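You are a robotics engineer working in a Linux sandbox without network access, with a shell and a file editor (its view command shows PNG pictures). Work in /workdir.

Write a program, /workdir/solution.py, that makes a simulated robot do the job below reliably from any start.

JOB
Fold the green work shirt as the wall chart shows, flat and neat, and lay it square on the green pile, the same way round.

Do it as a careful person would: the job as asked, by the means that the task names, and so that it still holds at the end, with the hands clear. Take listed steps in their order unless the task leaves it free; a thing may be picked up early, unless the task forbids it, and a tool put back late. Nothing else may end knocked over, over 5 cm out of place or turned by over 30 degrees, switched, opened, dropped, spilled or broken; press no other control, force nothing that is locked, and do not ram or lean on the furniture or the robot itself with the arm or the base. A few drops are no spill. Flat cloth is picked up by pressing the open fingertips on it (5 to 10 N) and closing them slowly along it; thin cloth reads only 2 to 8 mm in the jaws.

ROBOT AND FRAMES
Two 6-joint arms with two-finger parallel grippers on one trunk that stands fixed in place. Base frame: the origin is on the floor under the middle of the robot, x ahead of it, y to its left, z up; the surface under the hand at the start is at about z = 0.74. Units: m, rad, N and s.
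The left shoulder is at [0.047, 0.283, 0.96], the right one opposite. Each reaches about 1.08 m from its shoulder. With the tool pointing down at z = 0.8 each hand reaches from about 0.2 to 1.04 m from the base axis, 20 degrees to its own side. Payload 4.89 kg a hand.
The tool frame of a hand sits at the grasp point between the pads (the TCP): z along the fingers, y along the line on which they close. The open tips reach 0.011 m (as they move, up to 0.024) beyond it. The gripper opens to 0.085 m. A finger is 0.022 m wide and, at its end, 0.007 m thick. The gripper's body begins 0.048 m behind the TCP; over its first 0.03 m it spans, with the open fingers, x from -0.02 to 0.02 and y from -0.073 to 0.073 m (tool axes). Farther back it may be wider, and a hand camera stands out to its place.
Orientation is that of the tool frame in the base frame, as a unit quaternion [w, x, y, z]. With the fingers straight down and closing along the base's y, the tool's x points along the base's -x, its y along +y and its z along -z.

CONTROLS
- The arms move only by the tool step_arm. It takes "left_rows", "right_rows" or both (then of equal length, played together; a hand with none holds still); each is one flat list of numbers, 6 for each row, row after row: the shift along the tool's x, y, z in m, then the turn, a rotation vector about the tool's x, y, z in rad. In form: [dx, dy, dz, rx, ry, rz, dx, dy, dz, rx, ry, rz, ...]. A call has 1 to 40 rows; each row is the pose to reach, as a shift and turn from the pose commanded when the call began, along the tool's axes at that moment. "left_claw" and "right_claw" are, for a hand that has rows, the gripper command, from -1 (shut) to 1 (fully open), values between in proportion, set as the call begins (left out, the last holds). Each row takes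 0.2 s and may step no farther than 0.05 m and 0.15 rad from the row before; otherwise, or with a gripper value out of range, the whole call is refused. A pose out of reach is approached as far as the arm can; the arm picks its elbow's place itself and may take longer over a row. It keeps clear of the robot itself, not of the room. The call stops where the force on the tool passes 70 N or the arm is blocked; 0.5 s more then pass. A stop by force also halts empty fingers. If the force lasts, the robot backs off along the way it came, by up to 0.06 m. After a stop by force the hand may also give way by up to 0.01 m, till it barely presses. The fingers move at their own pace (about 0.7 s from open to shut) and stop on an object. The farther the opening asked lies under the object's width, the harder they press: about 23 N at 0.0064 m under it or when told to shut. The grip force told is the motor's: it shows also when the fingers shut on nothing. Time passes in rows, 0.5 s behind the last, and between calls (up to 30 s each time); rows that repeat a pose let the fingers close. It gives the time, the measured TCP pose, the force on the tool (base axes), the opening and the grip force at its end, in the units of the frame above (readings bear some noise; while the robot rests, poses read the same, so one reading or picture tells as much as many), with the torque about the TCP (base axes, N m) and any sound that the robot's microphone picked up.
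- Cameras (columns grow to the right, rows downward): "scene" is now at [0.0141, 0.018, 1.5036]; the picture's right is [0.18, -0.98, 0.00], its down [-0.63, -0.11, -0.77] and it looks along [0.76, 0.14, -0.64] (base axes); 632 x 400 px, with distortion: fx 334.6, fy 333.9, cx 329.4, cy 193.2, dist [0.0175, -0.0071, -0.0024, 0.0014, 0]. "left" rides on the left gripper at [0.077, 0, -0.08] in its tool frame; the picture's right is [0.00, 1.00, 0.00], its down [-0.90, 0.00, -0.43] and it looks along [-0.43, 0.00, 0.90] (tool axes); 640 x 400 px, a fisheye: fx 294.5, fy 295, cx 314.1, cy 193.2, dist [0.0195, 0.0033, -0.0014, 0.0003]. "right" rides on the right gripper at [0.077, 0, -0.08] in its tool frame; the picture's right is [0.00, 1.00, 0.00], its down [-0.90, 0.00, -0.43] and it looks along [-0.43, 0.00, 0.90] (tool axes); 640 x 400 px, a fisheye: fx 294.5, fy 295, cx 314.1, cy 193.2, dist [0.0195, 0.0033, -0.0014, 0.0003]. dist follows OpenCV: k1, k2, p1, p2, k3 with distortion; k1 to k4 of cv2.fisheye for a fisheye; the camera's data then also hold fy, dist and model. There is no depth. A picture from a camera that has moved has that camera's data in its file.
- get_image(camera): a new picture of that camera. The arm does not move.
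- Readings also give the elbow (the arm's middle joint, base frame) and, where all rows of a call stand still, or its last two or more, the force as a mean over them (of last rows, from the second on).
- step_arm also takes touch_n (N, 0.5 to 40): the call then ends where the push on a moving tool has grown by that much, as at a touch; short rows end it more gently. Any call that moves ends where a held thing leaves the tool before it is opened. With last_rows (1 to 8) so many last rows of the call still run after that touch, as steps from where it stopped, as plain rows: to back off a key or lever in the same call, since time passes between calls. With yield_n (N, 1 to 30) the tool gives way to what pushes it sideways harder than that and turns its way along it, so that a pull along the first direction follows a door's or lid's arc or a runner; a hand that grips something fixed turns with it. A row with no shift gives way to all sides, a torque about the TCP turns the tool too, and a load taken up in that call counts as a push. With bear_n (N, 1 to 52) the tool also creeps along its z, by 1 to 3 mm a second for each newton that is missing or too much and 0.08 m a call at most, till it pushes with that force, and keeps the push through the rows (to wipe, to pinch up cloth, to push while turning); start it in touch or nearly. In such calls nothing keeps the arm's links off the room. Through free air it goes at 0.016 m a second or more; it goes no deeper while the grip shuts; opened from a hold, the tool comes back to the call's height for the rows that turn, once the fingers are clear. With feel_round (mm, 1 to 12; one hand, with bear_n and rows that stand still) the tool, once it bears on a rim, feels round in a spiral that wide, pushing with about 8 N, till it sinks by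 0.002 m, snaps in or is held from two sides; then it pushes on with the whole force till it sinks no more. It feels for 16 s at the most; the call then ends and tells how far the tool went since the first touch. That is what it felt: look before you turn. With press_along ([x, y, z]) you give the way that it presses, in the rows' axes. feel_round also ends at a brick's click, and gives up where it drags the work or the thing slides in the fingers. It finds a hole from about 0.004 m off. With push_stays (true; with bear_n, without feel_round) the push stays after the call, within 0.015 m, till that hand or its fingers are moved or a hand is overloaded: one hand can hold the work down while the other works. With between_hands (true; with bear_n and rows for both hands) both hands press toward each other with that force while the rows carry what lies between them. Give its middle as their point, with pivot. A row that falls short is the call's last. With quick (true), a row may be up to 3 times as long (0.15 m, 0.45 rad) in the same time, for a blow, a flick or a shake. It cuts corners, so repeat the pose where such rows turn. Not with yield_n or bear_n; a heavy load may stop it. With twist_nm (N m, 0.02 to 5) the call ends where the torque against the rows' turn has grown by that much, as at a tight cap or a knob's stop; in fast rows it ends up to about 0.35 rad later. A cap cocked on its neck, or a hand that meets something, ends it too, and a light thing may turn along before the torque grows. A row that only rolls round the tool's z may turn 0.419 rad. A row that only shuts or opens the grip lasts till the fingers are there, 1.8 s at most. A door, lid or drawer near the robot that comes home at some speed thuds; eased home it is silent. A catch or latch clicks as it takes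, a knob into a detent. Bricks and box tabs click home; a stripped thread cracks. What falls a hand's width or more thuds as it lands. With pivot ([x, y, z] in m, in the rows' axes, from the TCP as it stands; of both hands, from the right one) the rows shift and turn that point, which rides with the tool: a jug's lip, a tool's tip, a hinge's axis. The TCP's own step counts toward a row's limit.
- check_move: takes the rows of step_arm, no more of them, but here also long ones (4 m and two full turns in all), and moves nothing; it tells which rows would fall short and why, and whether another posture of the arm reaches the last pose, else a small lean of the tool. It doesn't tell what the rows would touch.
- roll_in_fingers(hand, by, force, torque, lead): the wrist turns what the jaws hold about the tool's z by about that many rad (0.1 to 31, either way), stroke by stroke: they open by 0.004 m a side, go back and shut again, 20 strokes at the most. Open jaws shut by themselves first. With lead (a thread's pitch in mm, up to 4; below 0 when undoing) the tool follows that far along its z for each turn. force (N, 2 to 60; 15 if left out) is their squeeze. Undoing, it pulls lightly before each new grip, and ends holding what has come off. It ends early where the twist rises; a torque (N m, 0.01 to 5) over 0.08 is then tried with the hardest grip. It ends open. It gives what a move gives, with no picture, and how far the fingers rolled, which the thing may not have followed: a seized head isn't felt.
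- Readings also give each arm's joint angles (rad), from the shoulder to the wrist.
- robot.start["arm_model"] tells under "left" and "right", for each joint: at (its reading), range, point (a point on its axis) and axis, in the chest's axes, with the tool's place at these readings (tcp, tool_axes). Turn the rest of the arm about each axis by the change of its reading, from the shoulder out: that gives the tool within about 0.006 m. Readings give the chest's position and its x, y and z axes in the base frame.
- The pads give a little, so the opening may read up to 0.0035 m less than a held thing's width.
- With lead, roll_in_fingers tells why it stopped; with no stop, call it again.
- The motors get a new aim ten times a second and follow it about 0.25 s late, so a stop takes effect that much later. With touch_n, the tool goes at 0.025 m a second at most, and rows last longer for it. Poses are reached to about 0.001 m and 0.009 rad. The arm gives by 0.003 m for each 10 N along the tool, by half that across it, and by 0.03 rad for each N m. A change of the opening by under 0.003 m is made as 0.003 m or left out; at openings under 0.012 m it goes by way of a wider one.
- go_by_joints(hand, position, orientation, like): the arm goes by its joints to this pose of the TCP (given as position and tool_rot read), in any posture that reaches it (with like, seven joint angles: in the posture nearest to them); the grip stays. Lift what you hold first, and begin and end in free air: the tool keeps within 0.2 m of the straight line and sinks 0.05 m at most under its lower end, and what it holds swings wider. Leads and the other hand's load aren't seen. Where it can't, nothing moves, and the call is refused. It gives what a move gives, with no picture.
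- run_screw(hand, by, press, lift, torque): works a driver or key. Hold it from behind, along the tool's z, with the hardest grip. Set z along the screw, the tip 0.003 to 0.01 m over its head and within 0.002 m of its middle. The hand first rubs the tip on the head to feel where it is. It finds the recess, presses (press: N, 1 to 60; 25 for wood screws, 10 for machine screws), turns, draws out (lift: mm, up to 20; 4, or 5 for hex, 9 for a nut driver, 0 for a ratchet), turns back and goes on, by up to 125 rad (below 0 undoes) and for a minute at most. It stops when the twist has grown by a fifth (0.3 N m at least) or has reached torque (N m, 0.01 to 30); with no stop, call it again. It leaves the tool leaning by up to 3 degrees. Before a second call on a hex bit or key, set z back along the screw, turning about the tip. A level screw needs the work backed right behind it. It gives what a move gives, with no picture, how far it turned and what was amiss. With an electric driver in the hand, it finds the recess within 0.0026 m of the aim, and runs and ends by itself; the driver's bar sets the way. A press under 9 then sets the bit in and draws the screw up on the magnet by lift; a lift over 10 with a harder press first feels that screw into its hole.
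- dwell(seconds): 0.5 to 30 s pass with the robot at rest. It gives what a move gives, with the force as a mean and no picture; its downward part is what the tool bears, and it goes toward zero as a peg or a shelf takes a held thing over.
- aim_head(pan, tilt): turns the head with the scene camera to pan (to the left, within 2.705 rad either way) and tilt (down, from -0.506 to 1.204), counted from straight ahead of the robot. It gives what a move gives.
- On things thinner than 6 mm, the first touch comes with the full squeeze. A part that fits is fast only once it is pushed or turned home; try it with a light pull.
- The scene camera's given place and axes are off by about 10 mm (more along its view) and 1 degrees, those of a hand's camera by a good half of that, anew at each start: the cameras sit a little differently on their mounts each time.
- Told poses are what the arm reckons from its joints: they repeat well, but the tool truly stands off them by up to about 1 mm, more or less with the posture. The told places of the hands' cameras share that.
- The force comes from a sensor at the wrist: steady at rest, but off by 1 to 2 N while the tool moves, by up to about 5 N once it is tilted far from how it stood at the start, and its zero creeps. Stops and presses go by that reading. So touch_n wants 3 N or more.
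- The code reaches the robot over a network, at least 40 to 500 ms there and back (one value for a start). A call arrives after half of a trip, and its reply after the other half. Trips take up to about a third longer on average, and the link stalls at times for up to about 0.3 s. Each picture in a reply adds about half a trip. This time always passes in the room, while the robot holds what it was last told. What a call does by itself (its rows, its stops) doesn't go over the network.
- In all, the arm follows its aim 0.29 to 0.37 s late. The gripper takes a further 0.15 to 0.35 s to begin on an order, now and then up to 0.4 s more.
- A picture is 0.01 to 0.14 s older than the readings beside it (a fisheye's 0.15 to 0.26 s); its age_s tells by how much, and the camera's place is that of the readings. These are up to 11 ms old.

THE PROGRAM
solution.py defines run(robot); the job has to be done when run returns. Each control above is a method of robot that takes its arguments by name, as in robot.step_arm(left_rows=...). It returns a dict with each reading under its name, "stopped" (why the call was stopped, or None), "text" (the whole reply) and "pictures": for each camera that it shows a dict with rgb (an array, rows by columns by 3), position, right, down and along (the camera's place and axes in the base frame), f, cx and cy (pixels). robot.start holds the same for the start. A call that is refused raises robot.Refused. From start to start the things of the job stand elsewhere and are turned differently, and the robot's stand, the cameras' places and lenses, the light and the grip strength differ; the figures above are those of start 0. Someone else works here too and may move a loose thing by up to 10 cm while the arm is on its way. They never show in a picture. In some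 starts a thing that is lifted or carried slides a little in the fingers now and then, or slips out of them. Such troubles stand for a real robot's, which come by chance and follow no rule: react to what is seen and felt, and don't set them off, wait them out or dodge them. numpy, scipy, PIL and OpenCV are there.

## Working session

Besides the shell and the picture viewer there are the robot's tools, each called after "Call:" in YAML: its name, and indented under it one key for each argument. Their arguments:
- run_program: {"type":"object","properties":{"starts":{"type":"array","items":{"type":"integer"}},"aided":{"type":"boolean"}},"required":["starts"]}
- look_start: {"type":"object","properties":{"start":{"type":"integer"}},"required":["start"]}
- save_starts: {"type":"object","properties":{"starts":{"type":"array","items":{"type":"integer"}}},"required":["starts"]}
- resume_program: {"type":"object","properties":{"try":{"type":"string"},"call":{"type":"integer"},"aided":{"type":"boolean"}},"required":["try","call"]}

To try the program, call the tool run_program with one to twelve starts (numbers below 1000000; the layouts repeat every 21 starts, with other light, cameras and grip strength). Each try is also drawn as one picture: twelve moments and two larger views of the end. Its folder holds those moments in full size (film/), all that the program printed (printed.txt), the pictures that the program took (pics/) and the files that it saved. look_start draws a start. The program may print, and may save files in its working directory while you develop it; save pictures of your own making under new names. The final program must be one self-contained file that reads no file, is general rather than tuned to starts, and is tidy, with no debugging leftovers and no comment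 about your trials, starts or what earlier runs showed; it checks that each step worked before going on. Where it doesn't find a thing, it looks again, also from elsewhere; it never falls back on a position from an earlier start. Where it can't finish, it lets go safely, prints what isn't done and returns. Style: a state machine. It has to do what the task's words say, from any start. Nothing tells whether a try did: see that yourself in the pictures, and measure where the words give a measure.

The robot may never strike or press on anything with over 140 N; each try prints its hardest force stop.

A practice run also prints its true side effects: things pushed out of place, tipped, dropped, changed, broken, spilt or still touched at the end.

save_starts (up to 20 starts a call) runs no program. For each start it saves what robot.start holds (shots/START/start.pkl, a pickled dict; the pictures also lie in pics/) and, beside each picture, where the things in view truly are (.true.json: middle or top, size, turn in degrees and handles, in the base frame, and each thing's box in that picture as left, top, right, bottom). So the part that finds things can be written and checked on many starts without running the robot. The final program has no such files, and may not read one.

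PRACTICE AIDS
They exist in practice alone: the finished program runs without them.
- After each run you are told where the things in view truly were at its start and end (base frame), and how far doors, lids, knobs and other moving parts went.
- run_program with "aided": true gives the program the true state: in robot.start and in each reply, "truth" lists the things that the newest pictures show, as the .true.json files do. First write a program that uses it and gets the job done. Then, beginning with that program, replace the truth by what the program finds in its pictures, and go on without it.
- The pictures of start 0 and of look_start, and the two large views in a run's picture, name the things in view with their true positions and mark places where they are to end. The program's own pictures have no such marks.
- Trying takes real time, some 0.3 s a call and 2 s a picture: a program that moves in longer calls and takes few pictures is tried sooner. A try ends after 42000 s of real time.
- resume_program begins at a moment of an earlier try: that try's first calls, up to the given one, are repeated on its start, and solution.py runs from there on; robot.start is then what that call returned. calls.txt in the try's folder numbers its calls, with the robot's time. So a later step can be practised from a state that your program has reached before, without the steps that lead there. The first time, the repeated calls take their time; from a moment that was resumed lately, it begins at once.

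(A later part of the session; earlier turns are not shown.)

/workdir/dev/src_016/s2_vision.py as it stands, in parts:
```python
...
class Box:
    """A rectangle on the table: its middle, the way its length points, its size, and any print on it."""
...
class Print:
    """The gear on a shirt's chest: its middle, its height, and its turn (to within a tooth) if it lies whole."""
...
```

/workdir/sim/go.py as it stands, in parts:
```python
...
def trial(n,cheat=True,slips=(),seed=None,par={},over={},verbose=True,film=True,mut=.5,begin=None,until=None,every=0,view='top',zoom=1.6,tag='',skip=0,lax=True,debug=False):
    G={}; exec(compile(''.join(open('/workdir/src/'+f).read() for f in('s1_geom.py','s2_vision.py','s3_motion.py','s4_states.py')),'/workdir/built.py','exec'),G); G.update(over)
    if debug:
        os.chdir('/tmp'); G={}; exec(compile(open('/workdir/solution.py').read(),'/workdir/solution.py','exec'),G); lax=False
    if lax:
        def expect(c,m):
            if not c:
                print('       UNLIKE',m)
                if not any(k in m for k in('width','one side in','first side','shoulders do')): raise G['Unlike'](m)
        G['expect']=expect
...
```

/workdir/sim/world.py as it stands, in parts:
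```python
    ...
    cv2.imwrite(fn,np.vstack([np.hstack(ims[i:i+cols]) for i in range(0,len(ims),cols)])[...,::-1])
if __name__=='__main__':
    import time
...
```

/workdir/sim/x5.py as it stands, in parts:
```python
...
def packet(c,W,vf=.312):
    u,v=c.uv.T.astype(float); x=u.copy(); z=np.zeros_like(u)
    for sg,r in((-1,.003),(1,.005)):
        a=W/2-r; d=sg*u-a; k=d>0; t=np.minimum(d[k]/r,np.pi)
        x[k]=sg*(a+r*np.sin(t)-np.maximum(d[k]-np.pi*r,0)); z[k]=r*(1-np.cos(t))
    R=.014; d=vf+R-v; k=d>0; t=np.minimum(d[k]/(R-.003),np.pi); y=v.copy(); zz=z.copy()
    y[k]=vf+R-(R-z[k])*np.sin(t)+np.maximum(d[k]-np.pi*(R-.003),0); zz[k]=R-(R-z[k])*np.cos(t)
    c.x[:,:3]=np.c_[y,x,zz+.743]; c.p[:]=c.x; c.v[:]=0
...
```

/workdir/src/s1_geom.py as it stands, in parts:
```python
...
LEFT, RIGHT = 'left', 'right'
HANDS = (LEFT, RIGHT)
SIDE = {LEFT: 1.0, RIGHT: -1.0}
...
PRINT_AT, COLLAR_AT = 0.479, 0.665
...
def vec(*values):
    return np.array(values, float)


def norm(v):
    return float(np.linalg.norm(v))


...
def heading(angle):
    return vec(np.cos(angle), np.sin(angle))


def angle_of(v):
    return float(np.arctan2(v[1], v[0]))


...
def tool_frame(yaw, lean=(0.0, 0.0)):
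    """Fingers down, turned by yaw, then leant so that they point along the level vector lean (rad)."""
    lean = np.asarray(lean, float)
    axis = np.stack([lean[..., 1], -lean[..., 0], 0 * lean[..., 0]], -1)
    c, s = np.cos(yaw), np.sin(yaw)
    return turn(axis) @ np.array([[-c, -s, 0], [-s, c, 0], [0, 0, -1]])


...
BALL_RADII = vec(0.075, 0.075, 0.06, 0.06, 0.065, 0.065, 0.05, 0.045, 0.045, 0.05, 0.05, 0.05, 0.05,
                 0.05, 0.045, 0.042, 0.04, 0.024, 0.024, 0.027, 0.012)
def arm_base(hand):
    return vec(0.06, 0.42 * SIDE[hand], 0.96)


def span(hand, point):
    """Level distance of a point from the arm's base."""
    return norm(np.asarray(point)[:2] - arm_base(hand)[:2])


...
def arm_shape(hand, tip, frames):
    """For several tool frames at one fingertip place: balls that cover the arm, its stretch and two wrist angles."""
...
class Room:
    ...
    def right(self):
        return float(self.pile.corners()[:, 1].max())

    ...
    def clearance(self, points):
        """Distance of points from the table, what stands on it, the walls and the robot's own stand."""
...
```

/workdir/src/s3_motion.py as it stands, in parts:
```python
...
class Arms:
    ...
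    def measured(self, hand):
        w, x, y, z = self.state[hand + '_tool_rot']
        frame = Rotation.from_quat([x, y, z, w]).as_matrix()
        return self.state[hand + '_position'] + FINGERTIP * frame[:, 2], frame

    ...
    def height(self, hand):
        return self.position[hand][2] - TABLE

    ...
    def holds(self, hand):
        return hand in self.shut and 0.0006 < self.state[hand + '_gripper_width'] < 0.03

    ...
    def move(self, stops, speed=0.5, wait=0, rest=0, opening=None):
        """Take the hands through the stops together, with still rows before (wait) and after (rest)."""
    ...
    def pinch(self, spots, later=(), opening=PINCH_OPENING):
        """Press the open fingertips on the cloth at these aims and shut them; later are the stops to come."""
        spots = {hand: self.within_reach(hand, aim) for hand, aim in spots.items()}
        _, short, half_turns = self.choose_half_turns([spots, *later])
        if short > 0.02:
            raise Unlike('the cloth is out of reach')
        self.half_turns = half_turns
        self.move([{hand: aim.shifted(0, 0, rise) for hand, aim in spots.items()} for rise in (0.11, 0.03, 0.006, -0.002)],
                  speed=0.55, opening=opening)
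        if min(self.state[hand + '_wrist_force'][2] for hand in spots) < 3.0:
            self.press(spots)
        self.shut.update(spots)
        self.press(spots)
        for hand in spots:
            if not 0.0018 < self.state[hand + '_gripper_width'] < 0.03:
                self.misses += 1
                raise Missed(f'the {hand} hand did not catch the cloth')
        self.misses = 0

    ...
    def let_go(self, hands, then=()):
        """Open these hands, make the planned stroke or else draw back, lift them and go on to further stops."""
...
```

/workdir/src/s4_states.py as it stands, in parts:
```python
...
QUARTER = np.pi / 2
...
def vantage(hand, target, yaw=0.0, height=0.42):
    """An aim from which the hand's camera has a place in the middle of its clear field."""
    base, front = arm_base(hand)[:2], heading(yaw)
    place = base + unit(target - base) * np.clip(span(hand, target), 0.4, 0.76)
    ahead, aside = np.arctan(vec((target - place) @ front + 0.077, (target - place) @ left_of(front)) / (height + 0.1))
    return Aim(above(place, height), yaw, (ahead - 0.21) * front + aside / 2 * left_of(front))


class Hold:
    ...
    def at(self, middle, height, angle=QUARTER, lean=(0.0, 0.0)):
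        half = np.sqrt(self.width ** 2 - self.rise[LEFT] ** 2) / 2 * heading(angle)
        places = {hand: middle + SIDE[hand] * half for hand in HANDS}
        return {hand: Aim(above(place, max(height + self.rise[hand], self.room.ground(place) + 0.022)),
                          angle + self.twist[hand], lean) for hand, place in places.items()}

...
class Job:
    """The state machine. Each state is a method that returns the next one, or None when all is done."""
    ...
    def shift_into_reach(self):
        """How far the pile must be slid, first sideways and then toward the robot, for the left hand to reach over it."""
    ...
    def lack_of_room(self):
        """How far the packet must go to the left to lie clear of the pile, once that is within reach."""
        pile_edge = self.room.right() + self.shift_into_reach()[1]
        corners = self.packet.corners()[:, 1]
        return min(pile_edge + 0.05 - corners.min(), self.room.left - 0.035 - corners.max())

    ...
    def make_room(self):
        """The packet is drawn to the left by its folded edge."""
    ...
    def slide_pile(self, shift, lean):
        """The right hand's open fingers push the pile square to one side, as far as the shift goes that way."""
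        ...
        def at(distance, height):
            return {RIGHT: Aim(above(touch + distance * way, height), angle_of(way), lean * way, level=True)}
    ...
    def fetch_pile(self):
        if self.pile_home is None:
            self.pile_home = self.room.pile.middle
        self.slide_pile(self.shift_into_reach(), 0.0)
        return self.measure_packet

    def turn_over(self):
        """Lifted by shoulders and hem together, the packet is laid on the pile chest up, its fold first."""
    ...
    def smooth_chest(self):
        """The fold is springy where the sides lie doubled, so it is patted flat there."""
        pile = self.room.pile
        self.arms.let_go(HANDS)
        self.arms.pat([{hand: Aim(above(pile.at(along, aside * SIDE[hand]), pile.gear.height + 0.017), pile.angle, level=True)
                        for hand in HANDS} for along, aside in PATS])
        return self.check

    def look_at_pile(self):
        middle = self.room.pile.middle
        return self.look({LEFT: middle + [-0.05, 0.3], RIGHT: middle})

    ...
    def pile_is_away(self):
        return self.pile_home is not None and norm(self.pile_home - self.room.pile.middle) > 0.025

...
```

```bash
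cd /workdir/sim; sed -n 1,135p world.py | cut -c1-330
```

```text
import sys,json,pickle,os,numpy as np,cv2
from cloth import *
exec(open('/workdir/src/s1_geom.py').read())
exec(open('/workdir/dev/vis0.py').read())
def rays(c,W,H):
    u,v=np.meshgrid(np.arange(W),np.arange(H)); x,y=(u-c['cx'])/c['f'],(v-c['cy'])/c['fy']; k=c['dist']
    if c['model']=='fisheye':
        r=np.hypot(x,y)+1e-9; t=r.copy()
        for _ in range(4): t=r/(1+t*t*(k[0]+t*t*(k[1]+t*t*(k[2]+t*t*k[3]))))
        return np.dstack([x/r*np.sin(t),y/r*np.sin(t),np.cos(t)]).astype('f4')
    p=cv2.undistortPoints(np.dstack([x,y]).reshape(-1,1,2),np.eye(3),np.array(k)).reshape(H,W,2); d=np.dstack([p,x*0+1])
    return (d/np.linalg.norm(d,axis=2,keepdims=True)).astype('f4')
def tube(a,b,r,n=8):
    a,b=np.array(a,float),np.array(b,float); d=unit(b-a); e=unit(np.cross(d,[.31,.17,.9])); g=np.cross(d,e); L=norm(b-a); m=max(2,int(L/.06)+1)
    prof=[(-r,0),(-.7*r,.7*r)]+[(L*k/(m-1),r) for k in range(m)]+[(L+.7*r,.7*r),(L+r,0)]; an=np.arange(n)*2*np.pi/n
    P=np.vstack([a+d*t+q*(np.outer(np.cos(an),e)+np.outer(np.sin(an),g)) for t,q in prof])
    return P,np.array([t for i in range(len(prof)-1) for j in range(n) for t in([i*n+j,i*n+(j+1)%n,i*n+n+j],[i*n+(j+1)%n,i*n+n+(j+1)%n,i*n+n+j])])
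def slab(c,R,hs,st=.03):
    P=[];T=[];o=0
    for ax in range(3):
        i,j=(ax+1)%3,(ax+2)%3; a,b=[np.linspace(-hs[k],hs[k],int(2*hs[k]/st)+2) for k in(i,j)]
        for sg in(-1,1):
            q=np.zeros((len(a),len(b),3)); q[...,ax]=sg*hs[ax]; q[...,i]=a[:,None]; q[...,j]=b; k=np.arange(len(a)*len(b)).reshape(len(a),-1)+o
            T+=[np.stack([k[:-1,:-1],k[1:,:-1],k[1:,1:]],-1).reshape(-1,3),np.stack([k[:-1,:-1],k[1:,1:],k[:-1,1:]],-1).reshape(-1,3)]; P.append(q.reshape(-1,3)); o+=k.size
    return np.vstack(P)@R.T+c,np.vstack(T)
COL=np.array([[0,0,0],[72,104,78],[72,104,78],[35,33,33],[200,200,200],[90,130,205],[200,60,55],[230,230,225],[60,60,70],[42,62,45]],'f4')
def shade(P,T):
    N=np.zeros_like(P); fn=np.cross(P[T[:,1]]-P[T[:,0]],P[T[:,2]]-P[T[:,0]])
    for k in range(3): np.add.at(N,T[:,k],fn)
    return .5+.55*abs(N@unit([-.35,.45,.8]))/(np.linalg.norm(N,axis=1)+1e-12)
HEAP={}
def heap(par,seed):
    fn='/tmp/heapq_%s_%d.npy'%('_'.join('%s%g'%k for k in sorted(par.items())),seed)
    if not os.path.exists(fn):
        rg=np.random.RandomState(seed); c=Cloth(**par); c.x[:,2]=.745; c.set_boxes([([0,0,.64],[2,2,.1],0,.5)]); k=c.at(rg.uniform(.01,.05)*(1 if seed<100 else -1),rg.uniform(.50,.54)); c.w[k]=0
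        for v,T in(((0,0,.5),1.3),((0,0,0),1),((0,0,-.2),2.2),((.11,rg.uniform(-.02,.02),-.1),1.7)):
            c.v[k,:3]=v
            for _ in range(round(T/.02)): c.frame()
        c.w[k]=1
        for _ in range(60): c.frame()
        x=c.x.copy(); x[:,:2]-=(x[:,:2].max(0)+x[:,:2].min(0))/2; np.save(fn,x)
    return np.load(fn)
class Sim:
    class Refused(Exception): pass
    def __init__(s,n,out=None,seed=None,par={},bias=1.,mut=.5):
        seed=n if seed is None else seed; s.rg=rg=np.random.RandomState(seed); s.out=out; s.t=0; s.warn=[]; s.film=[]; s.ncall=0; s.slips=[]; s.taut=-1; s.cheating=False
        st=pickle.load(open(f'/workdir/shots/{n%21}/start.pkl','rb')); T={}
        for cam in('scene','left','right'): T.update({t['name']:t for t in json.load(open(f'/workdir/shots/{n%21}/pics/000_{cam}.true.json'))['things'] if t['name'] not in T or t['centre'][2]>T[t['name']]['centre'][2]})
        T.setdefault('folded green shirt',{1:dict(centre=[.748,-.757],yaw=-93.6),6:dict(centre=[.657,-.5],yaw=-100)}.get(n%21))
        cl=T['red clamp']['centre']; s.xf,s.yp=cl[0]-.26,cl[1]-.021; s.yw=s.yp-1.054; p=T['folded green shirt']; s.pile=(vec(*p['centre'][:2]),np.radians(p['yaw']+90)); s.mut=mut
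        s.home=s.pile[0].copy()
        s.parts=[(vec(s.xf+a,s.yp+b,.75),r,k) for a,b,r,k in((.26,.021,.018,6),(.14,.021,.016,7),(.08,.091,.024,7),(.195,.091,.022,8),(.32,.091,.018,7))]; s.rub=np.zeros(5)
        s.par={'Lb':.014,'mu':.35,'th':.004,'h':.02375,**par}; s.c=c=Cloth(**s.par); sh=T['green work shirt']; a=angle_of(vec(*sh['neck'][:2])-sh['centre'][:2])
        c.x[:,:3]=heap(s.par,seed%7+(100 if seed>=1000 else 0))[:,:3]@turn([0,0,a]).T+[*sh['centre'][:2],0]; s.boxes(); s.quiet=99
        s.cams={k:{q:v for q,v in st['pictures'][k].items() if q!='rgb'} for k in st['pictures']}; s.ray={}
        s.err={k:(rg.randn(3)*.0035*bias*(1.7 if k=='scene' else 1),turn(rg.randn(3)*.006*bias*(1.7 if k=='scene' else 1))) for k in s.cams}
        s.head=st['head pan, tilt']; s.cmd={h:(vec(*st[h+'_position']),tool_frame(0.)) for h in HANDS}; s.f1=dict(s.cmd); s.pose=dict(s.cmd)
        s.wid={h:.085 for h in HANDS}; s.goal=dict(s.wid); s.gt={h:0 for h in HANDS}; s.grip={h:None for h in HANDS}; s.minw={h:0 for h in HANDS}; s.lost=False
        s.wood=cv2.GaussianBlur(rg.randn(1500,1500).astype('f4'),(0,0),5,sigmaY=1.5)*.35+1; s.pilemesh=None
        s.start=s.reply(pictures={k:s.picture(k) for k in s.cams})
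    def boxes(s):
        s.c.set_boxes([([s.xf+.5,0,.70],[.5,2,.04],0,s.mut),([*s.pile[0],.73],[.172,.14,.049],s.pile[1],.6),([s.xf+1,0,1],[.2,2,1],0,.3),([.5,s.yw-.2,1],[1,.2,1],0,.3),([-.13,0,.4],[.3,.6,.4],0,.3)]+[(p-[0,0,.02],[r,r,.03],0,.4) for p,r,k in s.parts])
    def say(s,m):
        if not any(w.split(' @')[0]==m.split(' @')[0] for w in s.warn[-6:]): s.warn.append('%s @%.1f'%(m,s.t))
    def ground(s,p):
        d=(p[:2]-s.pile[0])@turn([0,0,s.pile[1]])[:2,:2]
        return .779 if abs(d[0])<.175 and abs(d[1])<.143 else .74 if p[0]>s.xf else 0
    def press(s,h,pose=None):
        p,R=pose or s.pose[h]; F=0
        for sg in(-1,1):
            t=p+R@[0,sg*(s.wid[h]/2+.003),.024-.013*(s.wid[h]/.085)**2]; g=s.ground(t)
            if t[2]<g+.04 and not s.grip[h]:
                k=(np.hypot(*(s.c.x[:,:2]-t[:2]).T)<.015)&(s.c.x[:,2]<g+.16); lay=[]
                for u in s.c.uv[k]:
                    if all(norm(u-v)>.032 for v in lay): lay.append(u)
                g+=min(len(lay)*.0028,.02)
            F=max(F,(g-t[2])/.0003)
        return F
    def close(s,h):
        p,R=s.pose[h]; c=s.c; a=s.wid[h]/2+.003; tip=p+R@[0,0,.024-.013*(s.wid[h]/.085)**2]; F=s.press(h)
        if F>1:
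            ey=unit(R[:,1]*[1,1,0]); ex=np.cross(ey,[0,0,-1]); Q=np.c_[ex,ey,[0,0,1]]; tip[2]=s.ground(tip); l=(c.x[:,:3]-tip)@Q
            k=np.where((abs(l[:,0])<.0145)&(abs(l[:,1])<a*.7)&(l[:,2]<.13)&(l[:,2]>-.004)&(c.w>0))[0]
            if not len(k): k=np.where((np.hypot(l[:,0],l[:,1])<.021)&(l[:,2]<.13)&(l[:,2]>-.004)&(c.w>0))[0]
            if len(k):
                l=l[k]; l[:,2]=np.minimum(l[:,2],.012+.3*(l[:,2]-.012)); s.grip[h]=dict(k=k,l=l,a=a,Q=R.T@Q,o=R.T@(tip-p),x0=(c.x[k,:3]-p)@R); c.w[k]=0
                s.minw[h]=min(.0015+.0005*len(k),.02)
    def tick(s):
        c=s.c; busy=False; s.t+=.02
        for h in HANDS:
            for src,dst in((s.cmd,s.f1),(s.f1,s.pose)):
                (p,R),(p0,R0)=src[h],dst[h]
                if norm(p-p0)>2e-5 or abs(R-R0).max()>1e-4: dst[h]=(p0+(p-p0)*.24,R0@turn(turn_between(R0,R)*.24)); busy|=bool(s.grip[h])
            if s.t>s.gt[h]:
                w=s.wid[h]; g=max(s.goal[h],s.minw[h])
                if s.goal[h]<.01 and w>.012 and not s.grip[h] and s.gt[h]>=0: s.close(h); s.gt[h]=-1; g=s.minw[h]
                s.wid[h]=w+np.clip(g-w,-.0016,.0024); busy|=w!=s.wid[h] and bool(s.grip[h])
                if s.grip[h] and s.goal[h]>.012 and s.wid[h]>s.minw[h]+.006: s.drop(h)
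            G=s.grip[h]
            if G and s.slips and s.t>s.slips[0] and s.pose[h][0][2]>.85: s.slips.pop(0); s.drop(h); s.lost=True; s.say('SLIP'); G=None
            if G and 'fixed' in G: p,R=s.pose[h]; c.v[G['k'],:3]=np.clip((p+G['fixed']@R.T-c.x[G['k'],:3])/.02,-1.5,1.5)
            elif G:
                u=np.clip((s.wid[h]-s.minw[h])/(2*G['a']-.006-s.minw[h]),0,1); cs=.13+.87*u; sn=np.sqrt(1-cs*cs); l=G['l']; y=np.clip(l[:,1]/G['a'],-1,1)
                q=np.c_[l[:,0],l[:,1]*cs+np.clip(y*3,-1,1)*l[:,2]*sn*.7,(1-abs(y))*G['a']*sn+l[:,2]*(cs+.3*sn)]@G['Q'].T+G['o']; q=q+(G['x0']-q)*max(0,4*u-3)
                p,R=s.pose[h]; c.v[G['k'],:3]=(p+q@R.T-c.x[G['k'],:3])/.02
        if all(s.grip.values()) and not s.cheating:
            a,b=[s.grip[h]['k'] for h in HANDS]; D=np.linalg.norm(c.uv[a][:,None]-c.uv[b],axis=2); ua,ub=c.uv[a].mean(0),c.uv[b].mean(0)
            for pit in(vec(.2375,.4),vec(-.2375,.4)):
                if (ua[1]-.4)*(ub[1]-.4)<0 and (ua[0]+(ub[0]-ua[0])*(.4-ua[1])/(ub[1]-ua[1]))/pit[0]>1: D=D+norm(ua-pit)+norm(ub-pit)-norm(ua-ub)
            ex=(np.linalg.norm(c.x[a][:,None,:3]-c.x[b][:,:3],axis=2)-D).max(); s.taut=ex
            if ex>.025: s.say('overstretch %d'%(ex*100))
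            if ex>.05: s.drop(RIGHT); s.lost=True
        p,R=s.pose[RIGHT]
        if s.wid[RIGHT]>.08 and p[2]<.775:
            Q=turn([0,0,s.pile[1]])[:2,:2]; d=((p+R[:,2]*.011)[:2]-s.pile[0])@Q; pen=vec(.197,.154)-abs(d)
            if pen.min()>0:
                k=pen.argmin()
                if pen[k]>.006: s.say('finger lands on pile')
                sh=-np.sign(d[k])*pen[k]*Q[:,k]; on=(abs((c.x[:,:2]-s.pile[0])@Q)<[.2,.17]).all(1)&(c.x[:,2]>.765); c.x[on,:2]+=sh
                s.pile=(s.pile[0]+sh,s.pile[1]); s.boxes(); s.pilemesh=None; busy=True
        if busy: s.quiet=0
        if s.quiet<25:
            c.imp[:]=0; c.near=.13 if all(s.grip.values()) and min(s.pose[h][0][2] for h in HANDS)>1.4 else c.h*1.05; c.frame(); v=np.linalg.norm(c.v,axis=1); s.quiet=s.quiet+1 if v.mean()<.012 and np.percentile(v,98)<.05 else 0
            s.rub+=np.hypot(*c.imp[15::3,:2].T)*.02
    def pull(s):
        return float(np.clip(1.2+330*(s.taut+.004),0,60)) if all(s.grip.values()) else 0.
    def drop(s,h): s.c.w[s.grip[h]['k']]=1; s.grip[h]=None; s.minw[h]=0; s.quiet=0
    def idle(s,T):
        for _ in range(round(T/.02)): s.tick()
    def shape(s,h,pose=None):
        p,R=pose or s.pose[h]; return [x[0] for x in arm_shape(h,p+FINGERTIP*R[:,2],R[None])]
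    def check(s):
        B={}
        for h in HANDS:
            b,d,sw,roll=s.shape(h,s.cmd[h]); B[h]=b; r=BALL_RADII-.004
```

```bash
cd /workdir/sim; sed -n 135,150p world.py | cut -c1-330; cat > /workdir/dev/endkin.py <<'E'
"""kinematics of the end phase with ideal perception in all layouts"""
import sys,os,pickle
G={}; exec(''.join(open('/workdir/src/'+f).read() for f in('s1_geom.py','s2_vision.py','s3_motion.py','s4_states.py')),G); globals().update(G)
L={0:(.34,.43,(.68,-.424),-5),1:(.39,.08,(.748,-.757),-4),2:(.29,.08,(.565,-.752),13),3:(.29,.38,(.585,-.416),-10),4:(.24,.43,(.566,-.399),-10),5:(.19,.38,(.464,-.38),0),6:(.34,.33,(.657,-.50),-10),7:(.24,.48,(.503,-.384),-1),8:(.19,.38,(.566,-.456),-7),9:(.44,.03,(.771,-.797),3),10:(.19,.38,(.56,-.416),20),11:(.39,.18,(.731,-.606),14),12:(.29,.18,(.611,-.627),-2),13:(.29,.38,(.559,-.472),7),14:(.24,.33,(.462,-.44),-1),15:(.29,.38,(.667,-.446),-4),16:(.34,.33,(.626,-.529),11),17:(.19,.38,(.484,-.481),8),18:(.34,.43,(.599,-.332),-1),19:(.34,.33,(.685,-.51),11),20:(.24,.33,(.597,-.516),7)}
class Bot:
    class Refused(Exception): pass
    start={h+k:v for h,y in((LEFT,.24),(RIGHT,-.2)) for k,v in(('_position',vec(.5,y,1.1)),('_tool_rot',[0,0,1,0]),('_gripper_width',.005),('_wrist_force',[0,0,5.]))}
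    start['time']=0
G['Eyes']=lambda r:None
def trial(n,shift=(0,0),dyaw=0,verbose=False):
    xf,yp,pc,yaw=L[n]; job=Job(Bot); room=job.room; arms=job.arms
    room.front,room.back,room.wall,room.left,room.tall=xf,xf+.79,yp-1.034,yp+.004,yp+.175
    a=np.radians(yaw+dyaw); pc=vec(*pc)+shift; room.pile=Box(pc,a,.36,.286,Print(pc-.027*heading(a),.034,a)); W={}; now=['']; rows=[0]
    def play(track,opening=None,**feel):
        for i in range(len(next(iter(track.values())))):
            rows[0]+=1; old={h:(arms.position[h],arms.yaw[h],arms.lean[h]) for h in HANDS}
            for t in(.5,1):
                B={}; w=W.setdefault(now[0],dict(apart=9,clear=9,stretch=0,near=9,side=0,roll=0))
                for h in HANDS:
                    p,y,l=[o+(q-o)*t for o,q in zip(old[h],track[h][i])] if h in track else old[h]
                    b,st,sw,ro=[x[0] for x in arm_shape(h,p,tool_frame(y,l)[None])]; B[h]=b
                    ro+=2*np.pi*np.round((angle_of(p-arm_base(h))-y-ro)/(2*np.pi))
                    w['clear']=min(w['clear'],(room.clearance(b[2:-1])-BALL_RADII[2:-1]).min()); w['stretch']=max(w['stretch'],st); w['near']=min(w['near'],st); w['side']=max(w['side'],abs(sw)); w['roll']=max(w['roll'],abs(ro))
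                D=np.linalg.norm(B[LEFT][:,None]-B[RIGHT],axis=2)-BALL_RADII[:,None]-BALL_RADII; w['apart']=min(w['apart'],D.min())
            for h in track: arms.position[h],arms.yaw[h],arms.lean[h]=track[h][i]
            if verbose: print(now[0],{h:(arms.position[h].round(2).tolist(),round(arms.yaw[h],2),arms.lean[h].round(2).tolist()) for h in HANDS},round(D.min(),3),np.unravel_index(D.argmin(),D.shape))
    arms.play=play; arms.read_pose=lambda *a,**k:None
    near=max(xf+.08,.39)-.04; hem=room.left-.03; origin=vec(near,hem); up=vec(0,-1.); across=vec(1.,0)
    drag=max(np.clip(room.right()+.06-(hem-COLLAR_AT),0,.13),1.15*(span(LEFT,origin+.03*across+.6*up)-1.03))
    mid=origin+up*(COLLAR_AT-.18-drag)+across*.135; out=[]
    def look(t,i=0.):
        stop={hand: vantage(hand, vec(*target), -SIDE[hand]*i) for hand,target in t.items()}
        if any(h in arms.shut or arms.height(h)<.15 for h in stop): arms.let_go(list(stop),[stop])
        else: arms.half_turns.update(dict.fromkeys(stop,0.)); arms.move([stop])
    job.look=look
    try:
        for _ in range(6):
            now[0]='measure'; look({LEFT:mid+[0,.12],RIGHT:(mid+[0,-.25]+room.pile.middle)/2},QUARTER); job.packet=Box(mid,-QUARTER,.36,.275)
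            if job.lack_of_room()>.025: now[0]='room'; out.append('room%.2f'%job.lack_of_room()); job.make_room(); mid=job.shirt_at; look({LEFT:mid+[0,.12],RIGHT:(mid+[0,-.25]+room.pile.middle)/2},QUARTER)
            elif norm(job.shift_into_reach())>.025: now[0]='fetch'; out.append('fetch%s'%job.shift_into_reach().round(2)); job.fetch_pile()
            else: break
        out.append('gap%.2f'%(mid[1]-.18-room.right()))
        job.shoulders={h:job.packet.at(.172,-SIDE[h]*.11) for h in HANDS}
        now[0]='turn'; job.turn_over(); now[0]='pat'; job.smooth_chest(); now[0]='check'; job.look_at_pile()
        while job.pile_is_away(): now[0]='back'; job.slide_pile(job.pile_home-room.pile.middle,.5); job.look_at_pile()
    except Unlike as e: out.append('UNLIKE '+now[0]+' '+str(e))
    bad=[f'{s}:{k}={v:.3f}' for s,w in W.items() for k,v in w.items() if dict(apart=v<.012,clear=v<-.001,stretch=v>.807,near=v<.19,side=v>.89,roll=v>3.0)[k]]
    print(n,'drag%.2f'%drag,*out,'rows',rows[0],'|',*bad,flush=True)
if __name__=='__main__':
    o=eval(sys.argv[2]) if len(sys.argv)>2 else {}
    for n in eval(sys.argv[1]): trial(n,**o)
E
cd ../dev; time python endkin.py "range(21)"
```

```text
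            b,d,sw,roll=s.shape(h,s.cmd[h]); B[h]=b; r=BALL_RADII-.004
            if d>.815: s.say(f'{h} REACH')
            if abs(sw)>.97: s.say(f'{h} wrist singular')
            if abs(roll)>3.05: s.say(f'{h} ROLL limit')
            if (b[2:-1,2]-r[2:-1]<[s.ground(q) for q in b[2:-1]]).any(): s.say(f'{h} HITS table/pile')
            if (b[:,0]+r>s.xf+.8).any() or (b[:,1]-r<s.yw).any(): s.say(f'{h} HITS wall')
            if ((b[:,1]+r>s.yp+.18)&(b[:,0]+r>s.xf+.42)&(b[:,0]-r<s.xf+.62)&(b[:,2]-r<.96)).any(): s.say(f'{h} HITS sign')
            if ((b[:,0]-r<.17)&(b[:,2]-r<.8)).any(): s.say(f'{h} HITS platform')
            for p,q,k in s.parts:
                if (np.linalg.norm(b-p,axis=1)<r+q).any() or norm(s.cmd[h][0]-p-[0,0,.015])<q+.02: s.say(f'{h} HITS part')
        if (np.linalg.norm(B[LEFT][:,None]-B[RIGHT],axis=2)-r-r[:,None]).min()<0: s.say('ARMS COLLIDE')
    def step_arm(s,quick=False,bear_n=None,touch_n=None,press_along=None,**k):
        rows={h:np.reshape(k[h+'_rows'],(-1,6)) for h in HANDS if h+'_rows' in k}; m=3 if quick else 1; n=len(next(iter(rows.values()))); assert 1<=n<=40 and not(quick and bear_n)
        for r in rows.values():
            q=np.vstack([np.zeros(6),r]); assert len(r)==n and np.linalg.norm(np.diff(q[:,:3],axis=0),axis=1).max()<=.05*m+1e-9,'shift'
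            assert all(norm(turn_between(turn(a[3:]),turn(b[3:])))<=.15*m+1e-9 for a,b in zip(q,q[1:])),'turn'
0 drag0.06 room0.21 fetch[0.02 0.22] gap0.05 rows 199 | fetch:clear=-0.006
1 drag0.07 room0.23 fetch[-0.2   0.27] fetch[-0.24  0.02] gap0.02 rows 314 |
2 drag0.10 room0.20 fetch[-0.05  0.22] gap0.04 rows 220 | turn:clear=-0.021 pat:clear=-0.033 pat:stretch=0.838 check:clear=-0.028 check:stretch=0.832
3 drag0.13 room0.11 fetch[0.02 0.12] gap0.05 rows 197 | room:near=0.184
4 drag0.09 gap0.06 rows 92 |
5 drag0.13 gap0.06 rows 94 |
6 drag0.09 room0.21 fetch[-0.02  0.24] fetch[-0.06  0.01] gap0.03 rows 268 | back:near=0.187
7 drag0.03 gap0.06 rows 96 | pat:clear=-0.029 pat:near=0.186 check:clear=-0.021
8 drag0.08 room0.10 fetch[0.01 0.11] gap0.05 rows 197 |
9 drag0.09 room0.21 fetch[-0.25  0.24] fetch[-0.23 -0.01] gap0.05 rows 320 | turn:clear=-0.007 pat:apart=-0.004 pat:clear=-0.067 pat:stretch=0.834 check:clear=-0.038 check:stretch=0.832
10 drag0.13 gap0.04 rows 97 |
11 drag0.13 room0.15 fetch[-0.17  0.14] fetch[-0.12 -0.02] gap0.05 rows 267 | turn:clear=-0.005
12 drag0.09 room0.21 fetch[-0.06  0.23] fetch[-0.06  0.  ] gap0.03 rows 273 | turn:clear=-0.006 back:near=0.188
13 drag0.06 gap0.06 rows 95 | turn:clear=-0.002 pat:clear=-0.006
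14 drag0.13 gap0.06 rows 94 | turn:apart=-0.043 turn:clear=-0.105
15 drag0.08 room0.20 fetch[0.01 0.21] gap0.05 rows 210 | room:near=0.189
16 drag0.07 room0.11 fetch[-0.02  0.12] gap0.05 rows 196 | fetch:clear=-0.004
17 drag0.06 gap0.06 rows 98 | turn:clear=-0.002 pat:clear=-0.008 check:clear=-0.008
18 drag0.13 gap0.05 rows 92 |
19 drag0.09 room0.15 fetch[-0.03  0.16] gap0.05 rows 201 |
20 drag0.07 room0.10 fetch[-0.01  0.11] gap0.05 rows 201 |
real	0m15.878s
user	0m15.954s
sys	0m0.080s
```

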